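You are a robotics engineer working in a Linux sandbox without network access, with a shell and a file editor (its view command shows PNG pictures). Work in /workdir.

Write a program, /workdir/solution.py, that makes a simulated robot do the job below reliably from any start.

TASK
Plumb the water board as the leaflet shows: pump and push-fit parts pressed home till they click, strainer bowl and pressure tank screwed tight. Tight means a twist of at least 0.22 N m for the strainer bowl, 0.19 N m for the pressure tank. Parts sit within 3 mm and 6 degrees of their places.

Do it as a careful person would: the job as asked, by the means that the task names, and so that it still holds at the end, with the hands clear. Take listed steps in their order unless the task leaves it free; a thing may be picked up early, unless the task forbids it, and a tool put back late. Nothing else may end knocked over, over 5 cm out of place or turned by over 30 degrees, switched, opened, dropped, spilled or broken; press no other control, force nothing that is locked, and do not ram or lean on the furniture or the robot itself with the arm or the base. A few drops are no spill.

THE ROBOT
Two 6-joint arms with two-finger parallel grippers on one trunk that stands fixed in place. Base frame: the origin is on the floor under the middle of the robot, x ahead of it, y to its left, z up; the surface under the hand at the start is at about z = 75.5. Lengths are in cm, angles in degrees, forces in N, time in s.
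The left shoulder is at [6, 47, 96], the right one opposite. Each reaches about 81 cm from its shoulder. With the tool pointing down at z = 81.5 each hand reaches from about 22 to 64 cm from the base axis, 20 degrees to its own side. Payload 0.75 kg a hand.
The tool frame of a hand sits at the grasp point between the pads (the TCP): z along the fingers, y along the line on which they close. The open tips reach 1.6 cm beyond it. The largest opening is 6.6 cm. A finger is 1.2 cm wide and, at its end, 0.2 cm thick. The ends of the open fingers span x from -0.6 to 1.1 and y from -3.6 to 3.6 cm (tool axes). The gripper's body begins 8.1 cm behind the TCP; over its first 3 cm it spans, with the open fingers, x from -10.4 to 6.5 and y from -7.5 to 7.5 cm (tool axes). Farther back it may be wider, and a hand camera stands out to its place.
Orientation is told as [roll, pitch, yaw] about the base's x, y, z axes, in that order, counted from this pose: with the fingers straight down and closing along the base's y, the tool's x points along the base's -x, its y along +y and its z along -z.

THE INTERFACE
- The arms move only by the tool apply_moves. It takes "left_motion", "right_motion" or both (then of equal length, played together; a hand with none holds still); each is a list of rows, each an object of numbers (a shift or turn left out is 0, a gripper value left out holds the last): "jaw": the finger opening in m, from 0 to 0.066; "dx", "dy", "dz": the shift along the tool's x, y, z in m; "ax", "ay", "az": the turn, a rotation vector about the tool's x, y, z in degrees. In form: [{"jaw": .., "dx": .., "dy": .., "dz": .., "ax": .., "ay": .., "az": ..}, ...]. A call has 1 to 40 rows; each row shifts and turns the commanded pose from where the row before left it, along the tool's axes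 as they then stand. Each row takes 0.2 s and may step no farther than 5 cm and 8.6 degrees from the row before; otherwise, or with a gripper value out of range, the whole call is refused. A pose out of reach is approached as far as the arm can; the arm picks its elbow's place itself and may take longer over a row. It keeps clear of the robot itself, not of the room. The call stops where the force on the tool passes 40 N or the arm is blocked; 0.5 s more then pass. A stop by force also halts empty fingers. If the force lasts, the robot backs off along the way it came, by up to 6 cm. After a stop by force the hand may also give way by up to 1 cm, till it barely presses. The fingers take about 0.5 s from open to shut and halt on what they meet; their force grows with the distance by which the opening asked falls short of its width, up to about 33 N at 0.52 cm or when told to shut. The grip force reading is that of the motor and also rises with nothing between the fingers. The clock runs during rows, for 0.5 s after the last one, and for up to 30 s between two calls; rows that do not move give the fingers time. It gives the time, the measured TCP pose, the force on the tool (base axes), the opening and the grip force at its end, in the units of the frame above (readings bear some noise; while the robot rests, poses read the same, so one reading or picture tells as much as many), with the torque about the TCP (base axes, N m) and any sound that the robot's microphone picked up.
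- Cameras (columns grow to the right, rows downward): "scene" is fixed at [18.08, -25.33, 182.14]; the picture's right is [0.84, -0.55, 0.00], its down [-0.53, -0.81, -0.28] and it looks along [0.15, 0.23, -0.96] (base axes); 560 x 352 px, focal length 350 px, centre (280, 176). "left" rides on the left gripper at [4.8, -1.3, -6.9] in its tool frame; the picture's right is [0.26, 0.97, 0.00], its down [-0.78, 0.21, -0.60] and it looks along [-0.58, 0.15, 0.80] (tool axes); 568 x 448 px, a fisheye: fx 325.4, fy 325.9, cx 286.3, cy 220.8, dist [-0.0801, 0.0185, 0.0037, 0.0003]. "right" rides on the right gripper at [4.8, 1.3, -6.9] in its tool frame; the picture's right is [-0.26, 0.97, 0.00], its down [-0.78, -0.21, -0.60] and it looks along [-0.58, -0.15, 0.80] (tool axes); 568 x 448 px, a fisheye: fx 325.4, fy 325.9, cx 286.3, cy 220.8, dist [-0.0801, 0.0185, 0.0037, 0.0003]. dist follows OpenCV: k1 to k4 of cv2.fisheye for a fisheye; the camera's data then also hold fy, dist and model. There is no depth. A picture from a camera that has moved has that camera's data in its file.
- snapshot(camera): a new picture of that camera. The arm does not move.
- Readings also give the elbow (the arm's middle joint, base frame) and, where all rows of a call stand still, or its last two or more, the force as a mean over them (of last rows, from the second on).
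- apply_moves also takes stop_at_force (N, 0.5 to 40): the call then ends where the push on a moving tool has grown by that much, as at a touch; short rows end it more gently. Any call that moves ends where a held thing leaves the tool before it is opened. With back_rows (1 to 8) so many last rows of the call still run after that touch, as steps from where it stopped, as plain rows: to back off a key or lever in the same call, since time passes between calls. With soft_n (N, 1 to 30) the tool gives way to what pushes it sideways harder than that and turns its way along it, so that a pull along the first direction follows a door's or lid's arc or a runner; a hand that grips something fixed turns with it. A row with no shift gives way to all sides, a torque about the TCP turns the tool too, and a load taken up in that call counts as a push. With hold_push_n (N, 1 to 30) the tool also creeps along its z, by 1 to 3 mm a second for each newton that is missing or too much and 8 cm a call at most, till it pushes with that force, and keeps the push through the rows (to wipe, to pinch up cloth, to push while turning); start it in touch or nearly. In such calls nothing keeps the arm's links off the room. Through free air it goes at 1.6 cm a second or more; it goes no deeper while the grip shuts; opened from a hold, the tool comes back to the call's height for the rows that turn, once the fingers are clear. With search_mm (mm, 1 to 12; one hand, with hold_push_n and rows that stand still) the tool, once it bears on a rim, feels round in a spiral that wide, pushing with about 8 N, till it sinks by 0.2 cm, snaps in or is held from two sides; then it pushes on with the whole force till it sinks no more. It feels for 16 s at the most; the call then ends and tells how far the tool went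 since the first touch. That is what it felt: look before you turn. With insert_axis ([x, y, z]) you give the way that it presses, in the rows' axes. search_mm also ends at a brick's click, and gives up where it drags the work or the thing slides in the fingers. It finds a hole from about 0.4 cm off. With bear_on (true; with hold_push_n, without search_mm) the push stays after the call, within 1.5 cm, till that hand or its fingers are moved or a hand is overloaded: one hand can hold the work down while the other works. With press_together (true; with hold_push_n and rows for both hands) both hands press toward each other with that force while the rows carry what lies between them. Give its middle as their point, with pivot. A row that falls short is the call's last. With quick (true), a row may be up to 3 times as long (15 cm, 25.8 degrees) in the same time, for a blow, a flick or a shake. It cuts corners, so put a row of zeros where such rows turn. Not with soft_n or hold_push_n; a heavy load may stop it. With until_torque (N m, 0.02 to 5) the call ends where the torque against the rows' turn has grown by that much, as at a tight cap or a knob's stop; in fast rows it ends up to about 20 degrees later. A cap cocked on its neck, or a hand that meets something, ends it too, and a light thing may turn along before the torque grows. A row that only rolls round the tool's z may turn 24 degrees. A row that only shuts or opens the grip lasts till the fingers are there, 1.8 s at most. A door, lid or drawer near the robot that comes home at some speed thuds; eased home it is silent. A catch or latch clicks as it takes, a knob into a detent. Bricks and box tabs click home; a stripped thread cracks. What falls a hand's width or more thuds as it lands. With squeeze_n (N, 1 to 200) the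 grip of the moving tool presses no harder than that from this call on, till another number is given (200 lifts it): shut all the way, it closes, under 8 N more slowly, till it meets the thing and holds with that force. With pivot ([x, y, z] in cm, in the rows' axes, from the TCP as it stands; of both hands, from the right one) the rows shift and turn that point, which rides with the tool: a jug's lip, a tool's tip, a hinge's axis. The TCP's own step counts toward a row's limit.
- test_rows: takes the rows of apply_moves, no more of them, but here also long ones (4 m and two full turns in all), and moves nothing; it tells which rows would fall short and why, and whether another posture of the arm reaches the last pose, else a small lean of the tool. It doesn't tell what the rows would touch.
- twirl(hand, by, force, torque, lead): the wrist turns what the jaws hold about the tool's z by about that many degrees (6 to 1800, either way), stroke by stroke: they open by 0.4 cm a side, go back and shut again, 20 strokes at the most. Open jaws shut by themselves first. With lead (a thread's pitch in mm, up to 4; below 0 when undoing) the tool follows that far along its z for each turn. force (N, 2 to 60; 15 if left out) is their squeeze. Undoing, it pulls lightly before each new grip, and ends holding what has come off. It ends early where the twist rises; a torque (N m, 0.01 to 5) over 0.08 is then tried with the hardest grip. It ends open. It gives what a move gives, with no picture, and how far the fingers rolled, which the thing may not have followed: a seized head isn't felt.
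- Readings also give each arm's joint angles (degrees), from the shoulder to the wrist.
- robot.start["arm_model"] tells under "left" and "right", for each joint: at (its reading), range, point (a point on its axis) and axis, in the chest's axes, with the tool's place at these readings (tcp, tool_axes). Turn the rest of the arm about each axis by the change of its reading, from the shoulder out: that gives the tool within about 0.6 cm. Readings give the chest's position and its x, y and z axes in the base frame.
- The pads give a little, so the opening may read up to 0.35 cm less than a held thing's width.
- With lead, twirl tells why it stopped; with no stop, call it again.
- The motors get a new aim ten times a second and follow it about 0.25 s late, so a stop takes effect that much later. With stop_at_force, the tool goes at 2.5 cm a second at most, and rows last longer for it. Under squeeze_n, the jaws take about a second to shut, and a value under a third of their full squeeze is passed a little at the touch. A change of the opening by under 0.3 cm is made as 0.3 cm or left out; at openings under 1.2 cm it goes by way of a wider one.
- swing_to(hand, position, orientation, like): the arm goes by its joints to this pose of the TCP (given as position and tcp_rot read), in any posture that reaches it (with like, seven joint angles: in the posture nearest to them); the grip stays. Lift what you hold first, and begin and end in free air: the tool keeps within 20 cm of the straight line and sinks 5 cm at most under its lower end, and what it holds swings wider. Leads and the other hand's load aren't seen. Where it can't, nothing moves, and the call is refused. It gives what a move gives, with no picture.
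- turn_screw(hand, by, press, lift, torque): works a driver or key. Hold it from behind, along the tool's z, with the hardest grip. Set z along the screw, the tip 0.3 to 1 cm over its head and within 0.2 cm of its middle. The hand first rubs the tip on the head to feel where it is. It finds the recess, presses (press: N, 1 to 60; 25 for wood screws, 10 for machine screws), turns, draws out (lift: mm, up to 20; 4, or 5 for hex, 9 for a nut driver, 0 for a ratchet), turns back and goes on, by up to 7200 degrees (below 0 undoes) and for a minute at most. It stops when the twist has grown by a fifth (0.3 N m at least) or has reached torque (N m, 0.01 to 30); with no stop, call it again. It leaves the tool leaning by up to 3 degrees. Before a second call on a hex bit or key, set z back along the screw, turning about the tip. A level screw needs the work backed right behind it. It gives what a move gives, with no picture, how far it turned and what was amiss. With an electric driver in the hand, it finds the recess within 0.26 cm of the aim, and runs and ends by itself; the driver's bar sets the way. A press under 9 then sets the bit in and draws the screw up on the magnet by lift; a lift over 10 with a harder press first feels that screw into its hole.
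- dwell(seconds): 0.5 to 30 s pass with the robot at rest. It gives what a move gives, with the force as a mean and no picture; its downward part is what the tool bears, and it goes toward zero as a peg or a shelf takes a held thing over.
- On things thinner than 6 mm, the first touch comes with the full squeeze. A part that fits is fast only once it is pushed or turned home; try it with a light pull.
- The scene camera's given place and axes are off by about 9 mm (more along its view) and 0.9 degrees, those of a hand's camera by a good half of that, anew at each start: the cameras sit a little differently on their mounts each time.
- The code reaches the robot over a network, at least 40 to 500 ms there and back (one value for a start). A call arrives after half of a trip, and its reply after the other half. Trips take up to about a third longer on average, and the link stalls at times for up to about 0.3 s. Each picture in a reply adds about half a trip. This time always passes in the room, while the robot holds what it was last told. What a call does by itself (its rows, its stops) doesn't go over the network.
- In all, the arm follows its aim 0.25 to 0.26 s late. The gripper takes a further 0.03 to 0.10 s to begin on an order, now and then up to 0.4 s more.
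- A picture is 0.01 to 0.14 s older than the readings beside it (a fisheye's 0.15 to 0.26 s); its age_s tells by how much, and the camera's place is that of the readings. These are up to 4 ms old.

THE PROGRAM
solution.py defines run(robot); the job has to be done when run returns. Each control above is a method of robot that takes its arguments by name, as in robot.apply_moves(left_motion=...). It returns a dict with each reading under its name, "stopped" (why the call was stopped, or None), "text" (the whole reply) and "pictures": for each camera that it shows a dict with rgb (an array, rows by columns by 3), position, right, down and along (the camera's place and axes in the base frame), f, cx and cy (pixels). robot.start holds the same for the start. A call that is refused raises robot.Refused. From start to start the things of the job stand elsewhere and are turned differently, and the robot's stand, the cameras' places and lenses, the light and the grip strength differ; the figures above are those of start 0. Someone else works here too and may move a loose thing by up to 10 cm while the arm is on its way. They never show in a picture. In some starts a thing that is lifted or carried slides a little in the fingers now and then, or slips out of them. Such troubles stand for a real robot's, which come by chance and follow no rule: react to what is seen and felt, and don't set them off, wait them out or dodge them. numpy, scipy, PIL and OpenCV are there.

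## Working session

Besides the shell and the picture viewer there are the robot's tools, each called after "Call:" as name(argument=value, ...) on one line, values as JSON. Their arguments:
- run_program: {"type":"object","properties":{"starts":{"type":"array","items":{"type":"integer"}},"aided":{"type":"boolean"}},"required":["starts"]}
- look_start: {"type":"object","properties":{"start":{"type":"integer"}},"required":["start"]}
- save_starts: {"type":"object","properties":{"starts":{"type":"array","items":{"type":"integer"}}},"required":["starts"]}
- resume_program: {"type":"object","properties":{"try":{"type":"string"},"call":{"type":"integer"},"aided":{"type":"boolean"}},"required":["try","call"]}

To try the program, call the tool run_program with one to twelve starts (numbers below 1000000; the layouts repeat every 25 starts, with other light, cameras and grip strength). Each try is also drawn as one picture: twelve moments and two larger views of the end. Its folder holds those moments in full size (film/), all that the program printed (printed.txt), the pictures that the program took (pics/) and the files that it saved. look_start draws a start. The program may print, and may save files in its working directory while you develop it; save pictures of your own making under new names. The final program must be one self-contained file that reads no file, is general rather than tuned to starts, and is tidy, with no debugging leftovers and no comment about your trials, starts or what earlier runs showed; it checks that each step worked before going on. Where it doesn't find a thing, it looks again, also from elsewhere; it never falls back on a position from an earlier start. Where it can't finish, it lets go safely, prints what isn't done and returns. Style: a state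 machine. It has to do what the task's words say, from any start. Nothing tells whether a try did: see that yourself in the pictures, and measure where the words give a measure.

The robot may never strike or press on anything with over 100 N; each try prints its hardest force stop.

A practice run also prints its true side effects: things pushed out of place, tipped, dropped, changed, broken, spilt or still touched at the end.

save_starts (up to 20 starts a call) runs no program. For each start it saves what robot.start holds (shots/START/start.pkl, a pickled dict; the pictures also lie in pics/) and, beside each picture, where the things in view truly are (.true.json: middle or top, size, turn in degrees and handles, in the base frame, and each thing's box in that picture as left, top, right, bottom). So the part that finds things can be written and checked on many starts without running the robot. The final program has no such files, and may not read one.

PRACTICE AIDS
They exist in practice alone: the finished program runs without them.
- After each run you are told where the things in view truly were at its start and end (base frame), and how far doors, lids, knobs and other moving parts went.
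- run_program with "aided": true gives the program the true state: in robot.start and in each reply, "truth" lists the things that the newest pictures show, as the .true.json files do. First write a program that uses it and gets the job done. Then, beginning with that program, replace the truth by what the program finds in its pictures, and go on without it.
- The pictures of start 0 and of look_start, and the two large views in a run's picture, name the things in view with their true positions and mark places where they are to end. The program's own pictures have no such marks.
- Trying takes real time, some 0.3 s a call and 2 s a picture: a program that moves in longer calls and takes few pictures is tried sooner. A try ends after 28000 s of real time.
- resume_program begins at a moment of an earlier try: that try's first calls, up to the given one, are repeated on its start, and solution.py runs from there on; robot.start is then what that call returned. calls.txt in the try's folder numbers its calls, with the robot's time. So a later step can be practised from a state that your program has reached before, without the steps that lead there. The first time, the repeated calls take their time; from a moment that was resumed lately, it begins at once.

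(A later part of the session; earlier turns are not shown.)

```bash
cd /workdir && head -c 29000 src/70_job*
```

```text
# ---------------------------------------------------------------- the job

# Where each camera looks in the survey: x, y to its own side, tilt, heading and roll.
SURVEY = [(44, 2, 10, 0, 0), (31, 14, 0, 0, -30), (44, 22, 30, 45, 70), (29, 33, 0, 0, 0), (29, 52, 0, 0, 30),
          (49, 42, 0, 0, 0), (66, 33, 15, 0, 0), (64, 12, 30, -25, -45), (57, -2, 32, 5, 10)]
UNSEEN = Body('unseen', Shape([box((22, 95), (-75, 75), (TABLE, 88.5), WOOD)]), np.eye(4))
PATIENCE = 8                             # setbacks with one part before the job is given up
DIPS = 9                                 # tries at a seat's mouth before the grip is thought over
PUSHES = (9, 16, 22, 28, 35, 42, 50)     # N, tried in turn till a part clicks
THREAD = 800                             # degrees that a thread takes at least
TWIST = 0.36                             # N m at which a thread is left


class Lost(Trouble):
    """The part isn't where it was believed to be."""


class Job:
    """The state machine. Each state is a method that returns the next one."""

    def __init__(self, robot):
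        self.rig = Rig(robot)
        self.eyes = Eyes(self.rig)
        self.board = self.eyes.board
        self.planner = Planner(self.rig, self.board)
        self.parts = make_parts()
        self.part = self.parts[0]
        self.arm = self.source = self.way = self.seat = self.hold = self.swing = self.trouble = None
        self.watched, self.dips = False, 0

    def step(self, state):
        try:
            return state()
        except (Trouble, self.rig.robot.Refused) as trouble:
            trace('TROUBLE', str(trouble)[:150])
            self.trouble = trouble
            self.part.setbacks += 1
            if state == self.finish:
                return None
            return self.recover if self.part.setbacks <= PATIENCE else self.finish

    # -- finding things

    def look_round(self):
        rig, views, bodies = self.rig, [], self.rig.bodies
        rig.bodies = [UNSEEN, *bodies]
        try:
            for arm in (rig.right, rig.left):
                views.append(self.eyes.view(arm))
                for x, y, tilt, swung, roll in SURVEY:
                    target = np.array([x, -arm.sign * y, RACK_TOP])
                    look = (turn(Z, heading(target - arm.shoulder) + arm.sign * swung) @ turn(Y, -tilt)
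                            @ pose(FINGERS_DOWN) @ turn(Z, arm.sign * roll))
                    posture = arm.solve(shift(target) @ look @ shift(-arm.mount[:3, 3] - 30 * SIGHT))
                    if rig.gaps(arm.balls(posture, OPEN), [UNSEEN]) > 1.5:
                        rig.travel(arm, posture, OPEN)
                        views.append(self.eyes.view(arm))
                rig.park(arm)
        finally:
            rig.bodies = bodies
        return views

    def survey(self):
        """Looks over the whole table, and finds everything that isn't fitted yet."""
        views = self.look_round()
        if not self.rig.bodies:
            self.eyes.orient(views)
        self.rig.bodies = known = [self.board, Body('wall', wall_shape(), self.board.pose)]
        known += [part for part in self.parts if part.fitted or part.threaded]
        rack, holder = Body('rack', rack_shape()), Body('holder', holder_shape())
        survey = Survey(views, known)
        for stand, x, y, z in ((rack, 0, 32, RACK_TOP), (holder, 11, -34, RACK_TOP),
                               (Body('leaflet', leaflet_shape()), 24, 0, TABLE)):
            survey.find_stand(stand, shift(*(self.board.position[:2] + (x, y)), z))
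            known.append(stand)
        for part in self.parts:
            if part not in known and any(survey.find_at_home(part, home) for home in homes(part, rack, holder)):
                known.append(part)
        for sure in (0.25, 0):
            survey = Survey(views, known)
            for part in sorted(self.parts, key=lambda part: -part.shape.reach):
                if part not in known and survey.find_part(part) > part.faint + sure:
                    known.append(part)
        for part in self.parts:
            if part not in known:
                part.pose = None
                known.append(part)
        return self.choose

    def locate(self):
        """Looks for the part from several sides, round where it last was."""
        part, rig, views = self.part, self.rig, []
        target = np.r_[part.middle[:2], RACK_TOP + 1]
        part.pose = None
        arm = min(rig.arms, key=lambda arm: norm(arm.shoulder - target))
        for _ in range(5):
            def merit(sights):
                used = [unit(target - view.position) for view in views]
                return norm(sights) / 8 + 3 * unit(sights)[:, 2] + sum(4 * np.exp(-(angle(sights, u) / 25) ** 2) for u in used)
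            rig.travel(arm, self.planner.viewpoint(arm, target, (23, 28, 34), merit, clear=6), OPEN)
            views.append(self.eyes.view(arm))
        share = Survey(views, [body for body in rig.bodies if body.pose is not None]).find_part(part)
        trace('located', share, part.pose is not None and part.middle)
        if share > part.faint + 0.1:
            return self.choose
        part.pose = None
        return self.survey

    def choose(self):
        waiting = [part for part in self.parts if not part.fitted]
        if not waiting:
            return self.finish
        self.part = waiting[0]
        return self.regrip if self.part.threaded else self.pick

    # -- getting hold of a part

    def take(self, arm, grip, handle):
        """Closes the hand on the part with this grip, looking twice on the way."""
        part, rig, giver = self.part, self.rig, self.rig.other(arm)
        trace('take', arm.side, handle=handle, at=part.middle, tilt=angle(part.pose[:3, 2], Z))
        rig.travel(arm, arm.solve(part.pose @ grip @ shift(0, 0, -APPROACH)), handle.opening)
        for reach in (1.4, 0.5):
            view, before = self.eyes.view(arm), part.pose
            if giver.load:
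                options = translations(grid(*3 * [steps(reach / 2, reach / 6)])) @ part.pose
                share = self.eyes.spot(part, [view], options, tied(part, shift(part.middle), 2, reach / 3))
                giver.grip = inverse(part.pose) @ giver.tool
            else:
                share = self.eyes.spot_standing(part, view, reach)
            if share < part.faint * (1 if reach > 1 else 0.7):
                raise Lost(f'the {part.name} is not in its place')
            if not part.folds:
                part.pose = shift(part.position - before[:3, 3]) @ swing(before[:3, 3], before[:3, 2], part.pose[:3, 2]) @ before
            if reach > 1:
                rig.line(arm, part.pose @ grip @ shift(0, 0, -3.2), 0.15)
        axis = arm.tool[:3, 2]
        rig.settle(arm, part.pose @ grip @ shift(0, 0, -2.6), axis=axis, within=0.15)
        if rig.creep(arm, part.pose @ grip, PAD, axis, 0.9):
            rig.settle(arm, part.pose @ grip, axis=axis, within=0.1, tries=3)
        elif norm((part.pose @ grip - arm.tool)[:3, 3]) > 0.45:
            raise Lost(f'the fingers met something at the {part.name}')
        miss = offset(grip @ shift(PAD), inverse(part.pose) @ arm.tool @ shift(PAD))
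        rig.grip(arm, *part.pinch)
        trace('gripped', miss=miss, width=arm.width, wanted=handle.diameter, lean=angle(grip[:3, 2], -Z), tilt=angle(axis, -Z), q=arm.joints)
        if not part.holds(arm.width, handle):
            raise Lost(f'the fingers missed the {part.name}')
        closing, square = grip[:3, 1], np.cross(grip[:3, 1], handle.axis)
        miss -= np.r_[square * (miss[:3] @ square), closing * (miss[3:] @ closing)]
        giver.load, arm.load, arm.handle, arm.grip = None, part, handle, nudged(grip @ shift(PAD), miss) @ shift(-PAD)
        self.arm, part.leans = arm, False

    def let_go(self, arm):
        """Opens the fingers a little and draws the hand back."""
        arm.load = None
        self.rig.grip(arm, min(arm.width + 1.1, OPEN))
        self.rig.line(arm, arm.tool @ shift(0, 0, -APPROACH / 2), 0.15)

    def pick(self):
        if self.part.pose is None:
            raise Lost(f'the {self.part.name} has not been seen')
        self.take(*self.planner.pick_for(self.part))
        self.source = self.arm.tool
        return self.lift

    def lift(self):
        self.rig.line(self.arm, shift(0, 0, HOVER + 1) @ self.arm.tool, 0.08)
        return self.inspect

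    def inspect(self):
        """Looks how the part lies in the hand, and decides how to go on with it."""
        arm, part = self.arm, self.part
        view = self.eyes.view(arm)
        if self.eyes.spot_held(arm, [view], arm.tool, 0.6) < part.faint:
            self.eyes.spot_held(arm, [view], arm.tool, 1.5)
        self.way = self.planner.way_on(arm, part, arm.grip, arm.handle, self.planner.seat_costs(part))
        trace('way', self.way.kind, self.way.cost, lean=angle(arm.grip[:3, 2], -Z), w=arm.width)
        return {'fix': self.align, 'pass': self.hand_over, 'lay': self.set_down, None: self.put_back}[self.way.kind]

    def hand_over(self):
        giver, grips = self.arm, self.part.grips
        self.rig.travel(giver, giver.solve(self.way.place @ giver.grip))
        self.eyes.spot_held(giver, [self.eyes.view(giver)], giver.tool, 0.6)
        self.take(self.rig.other(giver), grips.poses[self.way.index], grips.handles[self.way.index])
        self.let_go(giver)
        self.rig.line(giver, giver.tool @ shift(0, 0, -APPROACH / 2))
        return self.inspect

    def lay(self, tool):
        """Lowers the hand to this pose or till its load touches down, and lets go."""
        arm = self.arm
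        self.rig.travel(arm, arm.solve(shift(0, 0, HOVER) @ tool))
        self.rig.creep(arm, shift(0, 0, -0.3) @ tool, PAD, -Z, 0.9)
        trace('laid', miss=offset(tool, arm.tool), F=arm.force)
        self.let_go(arm)

    def set_down(self):
        """Lays the part where it can be picked up better."""
        self.lay(self.way.place @ self.arm.grip)
        self.part.pose = self.way.place
        self.part.setbacks += 1
        return self.pick if self.part.setbacks <= PATIENCE else self.finish

    def put_back(self):
        self.lay(self.source)
        raise Lost(f'the {self.part.name} could not be used as it was held')

    # -- bringing it to its seat

    def height(self):
        """How far the part is above its seat."""
        return self.part.position[2] - self.seat[2, 3]

    def aside(self):
        """How far the part is beside its seat."""
        return self.part.position[:2] - self.seat[:2, 3]

    def over(self, height):
        """The tool's pose with the part so far above its seat."""
        return shift(0, 0, height) @ self.seat @ self.arm.grip

    @property
    def foot(self):
        """The part's lower end, in the tool frame."""
        return inverse(self.arm.grip)[:3, 3]

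    def measure(self, reach):
        """Finds the held part's pose against the board, with both cameras."""
        arm, other = self.arm, self.rig.other(self.arm)
        views = [self.eyes.view(arm), self.eyes.view(other)]
        anchored = [self.eyes.anchor(view) for view in views]
        hand = views[0].pose @ inverse(arm.mount)
        arm.grip = arm.grip @ inverse(arm.bias)
        for size in (reach, 1.5):
            if self.eyes.spot_held(arm, views[:1 + anchored[1]], hand, size) > self.part.faint:
                break
        arm.bias = inverse(hand) @ arm.tool
        arm.grip = arm.grip @ arm.bias
        arm.follow()

    def watch(self):
        """Has the other camera look on from the side."""
        other, closing = self.rig.other(self.arm), self.over(0)[:3, 1]
        if self.rig.is_parked(other) or not self.watched:
            self.rig.travel(other, self.planner.viewpoint(
                other, self.seat[:3, 3] + (self.part.depth + 0.5) * Z, (14, 18, 23, 29, 36),
                lambda sights: norm(sights) / 6 - 4 * (unit(sights) @ closing) ** 2 + 4 * unit(sights)[:, 2] ** 2, [self.part]), OPEN)
        self.watched = True

    def align(self):
        """Holds the part over its seat."""
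        arm, self.seat, self.watched, self.dips = self.arm, self.way.place, False, 0
        self.rig.travel(arm, arm.solve(self.over(self.part.depth + HOVER)))
        self.watch()
        arm.bias = np.eye(4)
        self.measure(0.8)
        return self.inspect if arm.slack(arm.solve(self.over(0))) < 0 else self.dip

    def dip(self):
        """Tries the part at its seat's mouth, a little farther round each time."""
        arm, part, rig = self.arm, self.part, self.rig
        if self.dips == DIPS:
            raise Trouble(f'the {part.name} does not go in')
        if self.dips:
            rig.line(arm, shift(0, 0, part.depth + 1.3 - self.height()) @ arm.tool, 0.1)
        self.watch()
        rig.line(arm, self.over(part.depth + 1.1), 0.1)
        rig.settle(arm, self.over(part.depth + 1.1), self.foot, within=0.2, tries=2)
        self.measure(0.4)
        count, self.dips = max(self.dips - 1, 0), self.dips + 1
        aside = shift(0.09 * np.sqrt(count) * turn(Z, 137.5 * count + 90 * part.setbacks)[:3, 0])
        rig.line(arm, aside @ self.over(part.depth + 0.45), 0.08)
        rig.settle(arm, aside @ self.over(part.depth + 0.3), self.foot)
        self.show(f'over {self.dips}')
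        rig.heard = ''
        rig.nudge(arm, aside @ self.over(part.depth - 0.25), self.foot, -Z)
        self.show('touch')
        for force in (3, 6):
            if self.height() > part.depth - part.sink - 0.2:
                rig.bear(arm, aside @ self.over(self.height() - 0.1), force, self.foot)
        self.show('dipped')
        if self.height() > part.depth - part.sink or norm(self.aside()) > 0.5:
            return self.dip
        return {'push': self.press, 'set': self.settle_in, 'screw': self.start_thread}[part.joint]

    def show(self, tag):
        trace(tag, h=self.height(), xy=self.aside(), tilt=offset(self.seat, self.part.pose)[:3], F=self.arm.force,
              T=self.arm.torque, w=self.arm.width, s=self.rig.heard)

    # -- fixing it

    def press(self):
        """Pushes harder and harder till the part clicks. After a force stop only a brisk push gets farther."""
        arm, part, rig, pace = self.arm, self.part, self.rig, 0.12
        rig.park(rig.other(arm))
        for force in PUSHES:
            if 'snap' in rig.heard or self.height() < -0.8 or norm(self.aside()) > 0.8:
                break
            try:
                rig.bear(arm, self.over(min(self.height() - 0.1, 0.3)), force, self.foot, pace)
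            except Halted as e:
                pace = 1.0
                trace('the', str(e)[:90])
            self.show(f'F{force}')
        rig.bear(arm, arm.tool, 0, self.foot, 0.4)
        if 'snap' not in rig.heard:
            raise Trouble(f'the {part.name} did not click')
        self.let_go(arm)
        return self.done

    def settle_in(self):
        """Lowers a part that only rests in its seat, lets go and looks whether it lies there."""
        arm, part = self.arm, self.part
        self.rig.creep(arm, self.over(0.1), self.foot, -Z, 0.4)
        self.show('in')
        self.let_go(arm)
        view = self.eyes.view(arm)
        self.eyes.anchor(view)
        part.pose = self.seat
        share = self.eyes.spot(part, [view], translations(grid(steps(0.4, 0.2), steps(0.4, 0.2), steps(1.2, 0.3))) @ self.seat,
                               stiffness(6, 0.5))
        self.show('rests')
        if share < part.faint or norm(self.aside()) > 0.35 or self.height() > 0.6 or angle(part.pose[:3, 2], Z) > 8:
            raise Lost(f'the {part.name} does not lie in its seat')
        return self.done

    def swing_to(self, spin, **options):
        """Turns the hand round the seat's axis to the spin, which counts from the grip's own."""
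        arm, centre = self.arm, self.seat[:3, 3]
        spins = np.linspace(self.spin(), spin, int(abs(spin - self.spin()) / 8) + 2)[1:]
        hold = shift(0, 0, arm.tool[2, 3] - self.hold[2, 3]) @ self.hold if arm.load else self.hold
        self.rig.move(arm, arm.solve(turn_about(centre, Z, spins) @ hold), **options)

    def spin(self):
        middle = sum(self.swing) / 2
        return middle + wrap(heading((self.arm.tool @ inverse(self.hold))[:3, 0]) - middle)

    def stroke(self, spin, pace):
        """Turns the part towards the spin; tells whether its twist stopped the hand."""
        start = self.spin()
        try:
            self.swing_to(spin, pace=pace, push=3, until_torque=TWIST)
            return False
        except Twisted:
            return True
        finally:
            self.part.turned += start - self.spin()
            self.show(f'turned {self.part.turned:.0f}')

    def start_thread(self):
        """Turns the part in a little, and tries with a light pull whether its thread has caught."""
        arm, part, rig = self.arm, self.part, self.rig
        rig.park(rig.other(arm))
        self.hold = self.over(0.4)
        self.swing = self.planner.swing_range(arm, self.hold, self.seat[:3, 3])
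        trace('swing', *map(int, self.swing))
        part.threaded = True
        self.stroke(max(self.swing[0], -120), 0.6)
        before = self.height()
        rig.bear(arm, arm.tool, -np.clip(0.8 / arm.softness(part.position, Z), 4, 9), self.foot)
        self.show('pulled')
        if self.height() - before < 0.3:
            return self.screw
        part.threaded, part.turned = False, 0
        rig.line(arm, shift(0, 0, part.depth + 1.3 - self.height()) @ arm.tool, 0.1)
        self.swing_to(0)
        return self.dip

    def screw(self):
        """Turns the part stroke by stroke, till it stops the hand again and again within a few degrees."""
        part, stops, limit = self.part, 0, self.part.turned + 2000
        while stops < (2 if part.turned > THREAD else 4):
            if part.turned > limit:
                raise Trouble(f'the {part.name} does not get tight')
            if stops or self.spin() - self.swing[0] < 25:
                self.wind_back(10 if stops else 360)
            start = part.turned
            stopped = self.stroke(self.swing[0], 0.3 if stops else 1.0)
            stops = stopped * (1 + stops * (part.turned - start < 12))
        self.let_go(self.arm)
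        return self.done

    def wind_back(self, by=360):
        """Opens the fingers, turns them back and takes hold again."""
        arm, part, rig = self.arm, self.part, self.rig
        rig.bear(arm, arm.tool, 0, self.foot, 0.3)
        arm.load, part.pose = None, shift(0, 0, 0.4) @ self.seat
        rig.grip(arm, min(arm.handle.diameter + 1.1, OPEN))
        spin = min(self.spin() + by, self.swing[1])
        self.swing_to(spin, pace=2.5 if self.hold[2, 2] < -0.97 else 1.0)
        rig.settle(arm, turn_about(self.seat[:3, 3], Z, spin) @ self.hold, within=0.12, tries=2)
        rig.grip(arm, *part.pinch)
        if not part.holds(arm.width, arm.handle):
            part.threaded = False
            raise Lost(f'the {part.name} has left its thread')
        arm.load, arm.grip = part, inverse(part.pose) @ arm.tool

    def regrip(self):
        """Takes hold of a part that is on its thread already."""
        part = self.part
        part.pose = shift(0, 0, 0.4) @ self.seat
        seats = self.planner.seat_costs(part)
        costs = {arm: self.planner.pick_costs(arm, part, part.grips) + seats[arm] for arm in self.rig.arms}
        arm = min(costs, key=lambda arm: costs[arm].min())
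        part.threaded, index = False, costs[arm].argmin()
        self.take(arm, part.grips.poses[index], part.grips.handles[index])
        part.threaded = True
        return self.start_thread

    def done(self):
        self.part.fitted, self.part.pose = True, self.seat
        return self.choose

    # -- setbacks and the end

    def holding(self):
        """The arm that still has the part between its fingers, if any."""
        for arm in self.rig.arms:
            if arm.load:
                self.rig.grip(arm, *self.part.pinch)
                if self.part.holds(arm.width, arm.handle):
                    return arm
                arm.load = None
        return None

    def withdraw(self, arm):
        """Frees an empty hand that may be touching something."""
        if self.rig.clearance(arm, arm.joints[None], arm.width)[0] < 1.5:
            with contextlib.suppress(Trouble):
                self.let_go(arm)

    def recover(self):
        """Goes on with the part if it is still in hand; else frees the hands and looks for it."""
        holder = None if self.part.threaded else self.holding()
        for arm in self.rig.arms:
            arm.trim = np.zeros(6)
            if arm is not holder:
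                arm.load = None
                self.withdraw(arm)
        if holder:
            self.arm = holder
            return self.lift if self.rig.clearance(holder, holder.joints[None], holder.width)[0] < 2 else self.inspect
        if self.part.threaded:
            return self.regrip
        return self.survey if self.part.pose is None else self.locate

    def finish(self):
        """Lays down what is still in hand, and takes the hands away."""
        with contextlib.suppress(Trouble):
            self.arm = None if self.part.threaded or self.part.fitted else self.holding()
            if self.arm:
                self.lift()
                way = self.planner.resting_place(self.arm, self.part, self.arm.grip, self.arm.width,
                                                 self.planner.seat_costs(self.part))
                self.lay(way.place @ self.arm.grip if way.kind else self.source)
        for arm in self.rig.arms:
            if not arm.load or self.part.threaded:
                self.withdraw(arm)
        for arm in sorted(self.rig.arms, key=lambda arm: arm is self.arm):
            with contextlib.suppress(Trouble):
                self.rig.park(arm)


def run(robot):
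    job = Job(robot)
    state = job.survey
    while state:
        state = job.step(state)
    waiting = [part.name for part in job.parts if not part.fitted]
    print(f"Not done: {', '.join(waiting)} ({job.trouble})." if waiting else 'The water board is plumbed.')
```

```bash
cd /workdir && cat src/00_head.py src/05_trace.py src/10_math.py src/20_solids.py src/30_parts.py
```

```text
"""Plumbs the water board as its leaflet shows.

Lengths are in cm, angles in degrees, forces in N. A pose is a 4 x 4 matrix in the base frame.

The hand cameras place everything: solid models of the board and its parts are fitted to the edges
in their pictures. The same fits correct the arms' kinematics. A planner picks grips that both
reach and clear the surroundings, and a state machine works through the leaflet's steps.
"""
import collections
import contextlib
import copy
import functools
import itertools
import typing

import cv2
import numpy as np
from scipy.spatial import ConvexHull
from scipy.spatial.distance import cdist
from scipy.spatial.transform import Rotation

cv2.setNumThreads(1)
def trace(*words, **things):
    pass
# ---------------------------------------------------------------- poses

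X, Y, Z = np.eye(3)


def unit(v):
    v = np.asarray(v, float)
    return v / (np.linalg.norm(v, axis=-1, keepdims=True) + 1e-12)


def norm(v):
    return np.linalg.norm(v, axis=-1)


def dot(a, b):
    return np.einsum('...i,...i->...', a, b)


def angle(a, b):
    return np.degrees(np.arccos(np.clip(dot(unit(a), unit(b)), -1, 1)))


def wrap(degrees):
    return (degrees + 180) % 360 - 180


def heading(v):
    return np.degrees(np.arctan2(v[..., 1], v[..., 0]))


def pose(rotation=None, position=(0, 0, 0)):
    result = np.eye(4)
    if rotation is not None:
        result[:3, :3] = rotation
    result[:3, 3] = position
    return result


def shift(x, y=None, z=None):
    return pose(None, x if y is None else (x, y, z))


def translations(steps):
    result = np.tile(np.eye(4), (len(steps), 1, 1))
    result[:, :3, 3] = steps
    return result


def turn(axis, degrees):
    """Pose of a pure rotation; a stack of them for an array of angles."""
    radians = np.radians(degrees)[..., None, None]
    cross = np.cross(np.eye(3), unit(axis))
    result = np.zeros(radians.shape[:-2] + (4, 4))
    result[..., :3, :3] = np.eye(3) + np.sin(radians) * cross + (1 - np.cos(radians)) * (cross @ cross)
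    result[..., 3, 3] = 1
    return result


def turn_about(point, axis, degrees):
    return shift(point) @ turn(axis, degrees) @ shift(-np.asarray(point, float))


def swing(point, start, end):
    """The least turn about the point that takes one direction into another."""
    return turn_about(point, np.cross(start, end), angle(start, end))


def inverse(poses):
    result = np.zeros_like(poses)
    result[..., :3, :3] = np.swapaxes(poses[..., :3, :3], -1, -2)
    result[..., :3, 3] = -np.einsum('...ji,...j->...i', poses[..., :3, :3], poses[..., :3, 3])
    result[..., 3, 3] = 1
    return result


def carry(poses, points):
    """The points moved by a pose, or by each of a stack of poses."""
    points = np.asarray(points, float)
    moved = points @ np.swapaxes(poses[..., :3, :3], -1, -2)
    return moved + (poses[..., :3, 3] if points.ndim == 1 else poses[..., None, :3, 3])


def nudged(start, step):
    """The pose turned about its own origin by step[:3] and shifted by step[3:], in base axes."""
    return pose(Rotation.from_rotvec(step[:3], degrees=True).as_matrix() @ start[:3, :3], start[:3, 3] + step[3:])


def offset(start, end):
    """The step that nudges start into end."""
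    rotation = Rotation.from_matrix(end[..., :3, :3] @ np.swapaxes(start[..., :3, :3], -1, -2))
    return np.concatenate([rotation.as_rotvec(degrees=True), end[..., :3, 3] - start[..., :3, 3]], -1)


def apart(a, b):
    """Distance and angle between two poses."""
    step = offset(a, b)
    return norm(step[3:]), norm(step[:3])


def frame(z_axis, y_hint, position=(0, 0, 0)):
    z_axis = unit(z_axis)
    x_axis = unit(np.cross(y_hint, z_axis))
    return pose(np.column_stack([x_axis, np.cross(z_axis, x_axis), z_axis]), position)


def across(axis):
    """Two unit vectors square to the axis and to each other."""
    first = unit(np.cross(axis, X if abs(axis[0]) < 0.8 else Y))
    return first, np.cross(axis, first)


def stiffness(degrees, cm):
    """Information matrix of a pose that is known to so many degrees and cm along the base axes."""
    return np.diag(1 / np.r_[np.broadcast_to(degrees, 3), np.broadcast_to(cm, 3)].astype(float) ** 2)


def tied(body, hinge, degrees, cm):
    """The same for a body that can turn and shift by so much about and along the axes of a hinge pose."""
    matrix = np.kron(np.eye(2), hinge[:3, :3].T)
    matrix[3:, :3] = hinge[:3, :3].T @ np.radians(np.cross(np.eye(3), hinge[:3, 3] - body.position)).T
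    return matrix.T @ stiffness(degrees, cm) @ matrix
# ---------------------------------------------------------------- solid models

MAX_FACES = 16


class Rod:
    """A cylinder or cone from a to b. trust weighs its edges in a fit; 0 only hides what is behind."""

    def __init__(self, a, b, radius, colour, cap=None, end_radius=None, trust=1.0, rims=(1, 1)):
        self.a = np.array(a, float)
        self.length = norm(np.array(b, float) - self.a)
        self.axis = unit(np.array(b, float) - self.a)
        self.radii = radius, radius if end_radius is None else end_radius
        self.colour, self.cap = colour, cap or colour
        self.trust, self.rims = trust, rims
        self.middle = self.a + self.axis * self.length / 2
        self.reach = np.hypot(self.length / 2, max(self.radii))

    def edges(self, eye, spacing):
        """Points, tangents and steps along the rims and along the outline seen from the eye."""
        u, v = across(self.axis)
        found = []
        for radius, height, wanted in zip(self.radii, (0, self.length), self.rims):
            if wanted:
                count = int(np.clip(round(6.28 * radius / spacing / 4) * 4, 12, 64))
                t = np.linspace(0, 2 * np.pi, count, endpoint=False)[:, None]
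                found.append((self.a + height * self.axis + radius * (np.cos(t) * u + np.sin(t) * v),
                              np.cos(t) * v - np.sin(t) * u, 6.28 * radius / count))
        count = int(min(round(self.length / spacing), 60))
        if count:
            e, slope = eye - self.a, (self.radii[1] - self.radii[0]) / self.length
            cosine = (self.radii[0] + slope * (e @ self.axis)) / (np.hypot(e @ u, e @ v) + 1e-9)
            heights = (np.arange(count)[:, None] + 0.5) * self.length / count
            for side in (-1, 1):
                t = np.arctan2(e @ v, e @ u) + side * np.arccos(np.clip(cosine, -1, 1))
                radial = np.cos(t) * u + np.sin(t) * v
                along = self.axis + slope * radial
                found.append((self.a + self.radii[0] * radial + heights * along,
                              np.tile(unit(along), (count, 1)), self.length / count))
        return found

    def distance(self, points):
        relative = points - self.middle
        height = relative @ self.axis
        radial = np.sqrt(np.maximum(dot(relative, relative) - height ** 2, 0))
        radial = radial - np.interp(height, (-self.length / 2, self.length / 2), self.radii)
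        axial = np.abs(height) - self.length / 2
        return np.hypot(np.maximum(radial, 0), np.maximum(axial, 0)) + np.minimum(np.maximum(radial, axial), 0)


class Hull:
    """A convex solid with flat faces; faces that look up have the cap's colour."""

    def __init__(self, corners, colour, cap=None, trust=1.0):
        self.corners = np.array(corners, float)
        self.colour, self.cap, self.trust = colour, cap or colour, trust
        hull = ConvexHull(self.corners)
        self.faces = hull.equations[np.unique(hull.equations.round(4) + 0.0, axis=0, return_index=True)[1]]
        on_face = np.abs(self.corners @ self.faces[:, :3].T + self.faces[:, 3]) < 1e-3
        self.lines = [(i, j) for i, j in itertools.combinations(sorted(hull.vertices), 2)
                      if (on_face[i] & on_face[j]).sum() >= 2]
        self.middle = self.corners.mean(0)
        self.reach = norm(self.corners - self.middle).max()

    def edges(self, eye, spacing):
        found = []
        for i, j in self.lines:
            line = self.corners[j] - self.corners[i]
            count = int(min(round(norm(line) / spacing), 40))
            if count:
                found.append((self.corners[i] + (np.arange(count)[:, None] + 0.5) / count * line,
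                              np.tile(unit(line), (count, 1)), norm(line) / count))
        return found

    def distance(self, points):
        return (points @ self.faces[:, :3].T + self.faces[:, 3]).max(-1)


def box(xs, ys, zs, colour, cap=None, trust=1.0):
    return Hull(list(itertools.product(xs, ys, zs)), colour, cap, trust)


def upright(x, y, z0, z1, radius, colour, cap=None, **options):
    return Rod((x, y, z0), (x, y, z1), radius, colour, cap, **options)


class Shape:
    """Solids that move together."""

    def __init__(self, solids, spacing=0.3):
        self.solids, self.spacing = solids, spacing
        rods = [s for s in solids if isinstance(s, Rod)]
        hulls = [s for s in solids if isinstance(s, Hull)]
        ordered = rods + hulls
        self.rod_count = len(rods)
        self.middles = np.array([s.middle for s in ordered])
        self.reaches = np.array([s.reach for s in ordered])
        self.colours = np.array([(s.colour, s.cap) for s in ordered], float)
        self.trusts = np.array([s.trust for s in ordered], float)
        self.rods = np.array([(*s.a, *s.axis, s.length, *s.radii) for s in rods]).reshape(-1, 9)
        self.faces = np.array([np.resize(s.faces, (MAX_FACES, 4)) for s in hulls]).reshape(-1, MAX_FACES, 4)
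        self.middle = (self.middles.min(0) + self.middles.max(0)) / 2
        self.reach = (norm(self.middles - self.middle) + self.reaches).max()

    def edges(self, eye):
        """Points, tangents, steps and trust of all edges that a fit may use."""
        found = [(p, t, np.full(len(p), step), np.full(len(p), s.trust))
                 for s in self.solids if s.trust > 0 for p, t, step in s.edges(eye, self.spacing)]
        return [np.concatenate(column) for column in zip(*found)]

    def distance(self, points, within):
        """Distance of each point from the shape; exact only where it is under within."""
        result = np.array(np.broadcast_to(within, len(points)), float)
        for solid in self.solids:
            near = np.flatnonzero(norm(points - solid.middle) - solid.reach < result)
            if len(near):
                result[near] = np.minimum(result[near], solid.distance(points[near]))
        return result

    def marks(self):
        """Points spread evenly over the shape's edges."""
        points = np.vstack([self.edges(self.middle + 1000 * eye)[0] for eye in (X + 0.1 * Z, Y + 0.1 * Z)])
        chosen, gaps = [], norm(points - self.middle) + 100
        for _ in range(40):
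            chosen.append(points[gaps.argmax()])
            gaps = np.minimum(gaps, norm(points - chosen[-1]))
        return np.array(chosen)

    def cast(self, eye, rays):
        """Depth, colour and trust of what each ray from the eye meets first."""
        towards = self.middles - eye
        along = rays @ towards.T
        ray, solid = np.nonzero((dot(towards, towards) - along ** 2 < self.reaches ** 2) & (along > -self.reaches))
        depth, cap = np.empty(len(ray)), np.empty(len(ray), int)
        rod = solid < self.rod_count
        with np.errstate(divide='ignore', invalid='ignore'):
            depth[rod], cap[rod] = self._meet_rods(eye, rays[ray[rod]], self.rods[solid[rod]])
            depth[~rod], cap[~rod] = self._meet_hulls(eye, rays[ray[~rod]], self.faces[solid[~rod] - self.rod_count])
        order = np.argsort(-depth)
        result = np.full(len(rays), np.inf), np.zeros((len(rays), 3)), np.zeros(len(rays))
        for column, values in zip(result, (depth, self.colours[solid, cap], self.trusts[solid])):
            column[ray[order]] = values[order]
        return result

    @staticmethod
    def _meet_rods(eye, rays, rods):
        start, axis, length, r0, r1 = eye - rods[:, :3], rods[:, 3:6], *rods[:, 6:].T
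        slope, h0, dh = (r1 - r0) / length, dot(start, axis), dot(rays, axis)
        radius = r0 - 0.002 + slope * h0
        a = 1 - dh ** 2 * (1 + slope ** 2)
        b = dot(start, rays) - h0 * dh - radius * slope * dh
        c = dot(start, start) - h0 ** 2 - radius ** 2
        side = (-b - np.sqrt(b * b - a * c)) / a
        height = h0 + side * dh
        side = np.where((side > 0) & (height >= 0) & (height <= length), side, np.inf)
        end = (np.where(dh < 0, length, 0) - h0) / dh
        end = np.where((end > 0) & (a * end ** 2 + 2 * b * end + c <= 0), end, np.inf)
        return np.minimum(side, end), (end < side) & (dh < 0)

    @staticmethod
    def _meet_hulls(eye, rays, faces):
        rate = dot(faces[..., :3], rays[:, None])
        t = -(faces[..., :3] @ eye + faces[..., 3] + 0.001) / rate
        entries = np.where(rate < 0, t, -np.inf)
        entry, leave = entries.max(1), np.where(rate >= 0, t, np.inf).min(1)
        top = faces[np.arange(len(rays)), entries.argmax(1), 2] > 0.9
        return np.where((entry < leave) & (leave > 0), np.maximum(entry, 0), np.inf), top


class Body:
    """A shape at a pose."""

    def __init__(self, name, shape, at=None):
        self.name, self.shape, self.pose = name, shape, at

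    @property
    def position(self):
        return self.pose[:3, 3]

    @property
    def middle(self):
        return carry(self.pose, self.shape.middle)

    def distance(self, points, within):
        return self.shape.distance(carry(inverse(self.pose), points), within)


def cast(bodies, eye, rays):
    """Depth, colour, trust and index of the body that each ray meets first."""
    depth, colour = np.full(len(rays), np.inf), np.tile(np.array(WOOD, float), (len(rays), 1))
    trust, index = np.ones(len(rays)), np.full(len(rays), -1)
    for i, body in enumerate(bodies):
        towards = body.middle - eye
        near = np.flatnonzero(towards @ towards - (rays @ towards) ** 2 < body.shape.reach ** 2)
        if len(near):
            d, c, t = body.shape.cast(carry(inverse(body.pose), eye), rays[near] @ body.pose[:3, :3])
            nearer = d < depth[near]
            hit = near[nearer]
            depth[hit], colour[hit], trust[hit], index[hit] = d[nearer], c[nearer], t[nearer], i
    return depth, colour, trust, index
# ---------------------------------------------------------------- the things of the job

WOOD, PALE_WOOD, PLY_EDGE, HOLE = (195, 150, 95), (235, 200, 130), (150, 115, 60), (95, 70, 40)
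BROWN, WHITE, PAPER = (98, 72, 58), (222, 212, 196), (185, 172, 152)
GREY, DARK_GREY, BLACK, BORE = (150, 147, 138), (85, 82, 75), (40, 37, 33), (80, 70, 58)
SKY, AZURE, BRASS, YELLOW = (80, 130, 180), (58, 100, 155), (150, 98, 22), (230, 195, 60)
CLEAR, MESH, RUBBER, STEEL = (180, 162, 125), (125, 100, 72), (222, 80, 50), (170, 158, 138)
PAINTS = {'blue': (52, 70, 122), 'red': (160, 44, 30), 'green': (58, 100, 43)}

TABLE, BOARD_TOP, RACK_TOP = 74.0, 75.5, 76.2
MANIFOLD_X, PORT_TOP = 7.5, 4.0
PORTS = {'blue': 17.0, 'red': 11.8, 'green': 6.6, 'link': 1.0, 'gauge': -4.2, 'tank': -11.5, 'stop': -17.8}
CRADLE, STRAINER, OUTLET = (-4.5, -3.5), (-7.0, 16.0), (-9.0, 10.0)


def hexagon(x, y, z0, z1, radius, colour, cap=None):
    corners = np.radians(np.arange(0, 360, 60))
    return Hull([(x + radius * np.cos(t), y + radius * np.sin(t), z) for t in corners for z in (z0, z1)], colour, cap)


def patch(x, y, z, half_x, half_y, colour):
    return box((x - half_x, x + half_x), (y - half_y, y + half_y), (z - 0.3, z + 0.01), colour)


def socket(x, y, foot, top, colour, collet=SKY):
    """An upright push-fit socket with its coloured collet."""
    return [upright(x, y, foot, top - 0.04, 1.09, colour, rims=(0, 1), trust=0.5),
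            upright(x, y, top - 0.3, top, 0.96, collet, rims=(0, 1), trust=2),
            upright(x, y, top - 0.1, top + 0.01, 0.6, min(colour, BORE), rims=(0, 1), trust=2)]


def board_shape():
    x, (cx, cy), (sx, sy) = MANIFOLD_X, CRADLE, STRAINER
    solids = [box((-12.5, 12.5), (-20.5, 20.5), (-1.5, 0), PLY_EDGE, BROWN, trust=0.3),
              Rod((x, -19.3, 1.3), (x, 18.8, 1.3), 1.1, WHITE, trust=0.5),
              hexagon(x, PORTS['tank'], 3.0, 4.08, 1.44, (150, 90, 15), (250, 200, 90)),
              hexagon(x, PORTS['tank'], 3.8, 4.09, 0.89, (90, 50, 10)),
              upright(x, PORTS['tank'], 1.3, 3.0, 1.15, (120, 75, 15), rims=(0, 0), trust=0.5),
              upright(sx, sy, 0, 2.22, 2.7, BLACK, (48, 45, 40)),
              upright(sx, sy, 2.22, 3.48, 1.92, BLACK, (52, 49, 44), rims=(0, 1)),
              upright(sx, sy, 3.4, 3.49, 1.38, (28, 26, 24), rims=(0, 1)),
              Rod((sx, sy, 1.3), (*OUTLET, 1.3), 0.75, BLACK, rims=(0, 0), trust=0.3),
              Rod((sx, sy, 1.3), (sx, sy + 4.4, 1.3), 0.8, BLACK, trust=0)]
    solids += socket(*OUTLET, 0, PORT_TOP, BLACK)
    for name, y in PORTS.items():
        if name != 'tank':
            solids += socket(x, y, 1.3, PORT_TOP, WHITE)
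    for y in (14.4, 3.8, -7.8):
        solids += [Rod((x, y - 0.5, 1.3), (x, y + 0.5, 1.3), 1.17, (115, 112, 105)),
                   box((x - 2, x + 2), (y - 0.5, y + 0.5), (0, 0.25), DARK_GREY, trust=0)]
    for k in (-1, 1):
        solids += [box((cx + k * 2.41, cx + k * 3.01), (cy - 6.62, cy + 6.62), (0, 0.8), DARK_GREY, GREY),
                   box((cx - 3.01, cx + 3.01), (cy + k * 6.02, cy + k * 6.62), (0, 0.8), DARK_GREY, GREY),
                   patch(cx + k, -7.5, 0.02, 0.41, 0.41, (210, 140, 30))]
        solids += [upright(k * 11.3, y, 0, 0.1, 0.4, (200, 195, 185), rims=(0, 1)) for y in (-19.3, 19.3)]
    return Shape(solids, 0.4)


def stand_shape(half_x, half_y, holes, extras=()):
    """A parts board with its square holes."""
    plate = box((-half_x, half_x), (-half_y, half_y), (TABLE - RACK_TOP, 0), (190, 155, 90), PALE_WOOD, trust=0.5)
    return Shape([plate, *extras] + [patch(x, y, 0, half, half, HOLE) for x, y, half in holes], 0.4)


def rack_shape():
    holes = [(-4.5, -5.5, 1.24), (-4.5, 6, 0.64), (-11.5, -4.5, 0.64)] + [(3.5, y, 0.64) for y in (-5.2, 0, 5.2)]
    extras = [box((-7.5, -1.5), (0.1, 0.9), (0, 0.8), WOOD, trust=0), upright(-4.5, 0.5, 0.8, 1.6, 0.4, WOOD, trust=0)]
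    return stand_shape(15.5, 8.5, holes, extras)


def holder_shape():
    return stand_shape(9.5, 8, [(-6, 4.5, 0.65), (-6, -4.5, 0.65), (-0.5, 4.5, 0.65), (7, 4.5, 0.65), (4, -4, 0.84)])


def leaflet_shape():
    return Shape([Hull([(x, y, z) for y in (-21, 21) for x, z in ((0, 0), (14, 26.5), (19.3, 0))], PAPER)], 1.0)


def wall_shape():
    """The corner of the room that juts into the table, in the board's frame."""
    return Shape([box((26.7, 70), (-100, -40.6), (-1.5, 120), PAPER, trust=-1)])


def pump_shape():
    head = [(k * (2.58 - inset), y, z) for k in (-1, 1) for inset, z in ((0, 1.2), (0, 5.95), (0.45, 6.4))
            for y in (2.0 + inset, 7.07 - inset)]
    return Shape([box((-2.33, 2.33), (-5.9, 5.9), (0, 0.8), BLACK, trust=0.5),
                  Rod((0, -7.0, 3.68), (0, 2.0, 3.68), 2.44, BLACK),
                  Rod((0, -7.5, 3.68), (0, -7.0, 3.68), 2.14, GREY, trust=0.5),
                  Rod((0, 7.07, 3.68), (0, 8.0, 3.68), 1.4, BLACK, trust=0.5),
                  Hull(head, AZURE, trust=0.4), patch(0, 4.57, 6.4, 0.81, 1.81, WHITE),
                  Rod((-4.5, 4.5, 1.7), (4.5, 4.5, 1.7), 0.8, BLACK, trust=0),
                  *socket(-4.5, 4.5, 1.0, 3.96, BLACK), *socket(4.5, 4.5, 1.0, 3.96, BLACK)])


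def link_shape(span, colour):
    solids = [Rod((0, -span / 2, 4.05), (0, span / 2, 4.05), 0.58, colour, rims=(0, 0))]
    for k in (-1, 1):
        y = k * span / 2
        solids += [upright(0, y, 0, 1.73, 0.58, colour, rims=(1, 0)), upright(0, y, 1.73, 4.8, 1.03, WHITE),
                   Rod((0, y, 4.05), (0, y - k * 2.26, 4.05), 1.03, WHITE, rims=(0, 1)),
                   upright(0, y, 4.8, 5.1, 1.03, WHITE, end_radius=0.75, rims=(0, 1), trust=0.5)]
    return Shape(solids, 0.25)


def tank_shape():
    return Shape([upright(0, 0, 0, 1.06, 0.78, BRASS, rims=(1, 0)), upright(0, 0, 1.06, 1.84, 1.37, BRASS, trust=0.1),
                  upright(0, 0, 1.84, 3.33, 1.1, AZURE, end_radius=2.79, trust=0.5),
                  upright(0, 0, 3.33, 5.77, 2.79, AZURE, rims=(0, 0)), upright(0, 0, 5.77, 8.81, 2.79, WHITE),
                  upright(0, 0, 8.81, 10.49, 2.79, AZURE, rims=(0, 1)),
                  upright(0, 0, 10.49, 11.06, 2.79, AZURE, end_radius=2.52, rims=(0, 1), trust=0.5),
                  upright(0, 0, 11.06, 12.3, 2.52, AZURE, end_radius=0.6, rims=(0, 0), trust=0.5),
                  upright(0, 0, 12.3, 13.4, 0.42, BLACK)])


def gauge_shape():
    return Shape([upright(0, 0, 0, 1.9, 0.58, BRASS, rims=(1, 0), trust=2), upright(0, 0, 1.9, 2.65, 0.88, BRASS, trust=0.1),
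                  upright(0, 0, 2.65, 4.7, 2.1, STEEL, rims=(1, 0), trust=0.2),
                  upright(0, 0, 4.6, 4.71, 2.06, (235, 228, 215), rims=(0, 1))], 0.25)


def stop_shape():
    return Shape([upright(0, 0, 0, 1.73, 0.59, YELLOW, rims=(1, 0)), upright(0, 0, 1.73, 3.15, 0.9, YELLOW),
                  upright(0, 0, 3.15, 3.3, 0.9, YELLOW, end_radius=0.72, rims=(0, 1))], 0.15)


def screen_shape():
    return Shape([upright(0, 0, 0, 0.22, 1.2, (160, 140, 115), trust=0.2),
                  upright(0, 0, 0.22, 3.78, 1.1, MESH, rims=(0, 0), trust=0.5), upright(0, 0, 3.78, 4, 1.2, WHITE),
                  upright(0, 0, 3.9, 4.01, 0.91, (110, 90, 68), rims=(0, 1))], 0.2)


def ring_shape():
    points = [(2.32 * np.cos(t), 2.32 * np.sin(t), 0.2) for t in np.radians(np.arange(0, 361, 18))]
    return Shape([Rod(a, b, 0.2, RUBBER, rims=(0, 0)) for a, b in zip(points, points[1:])], 0.35)


def bowl_shape():
    return Shape([upright(0, 0, 0, 1.6, 2.6, CLEAR, trust=0.5), upright(0, 0, 1.6, 4.3, 2.35, CLEAR),
                  upright(0, 0, 4.3, 4.8, 2.35, CLEAR, end_radius=1.9, rims=(0, 1))])


def riser_shape(colour):
    return Shape([upright(0, 0, 0, 6.2, 0.59, colour),
                  upright(0, 0, 6.1, 6.21, 0.42, tuple(0.27 * c for c in colour), rims=(0, 1))], 0.2)


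def valve_shape(colour):
    return Shape([*socket(0, 0, 0, 5.59, WHITE, tuple(0.8 * c + 50 for c in colour)),
                  Rod((0, 0, 2.85), (-1.7, 0, 2.85), 0.72, colour, rims=(0, 0), trust=0.5),
                  Rod((-1.97, -1.4, 2.85), (-1.97, 1.4, 2.85), 0.38, colour)], 0.2)
```

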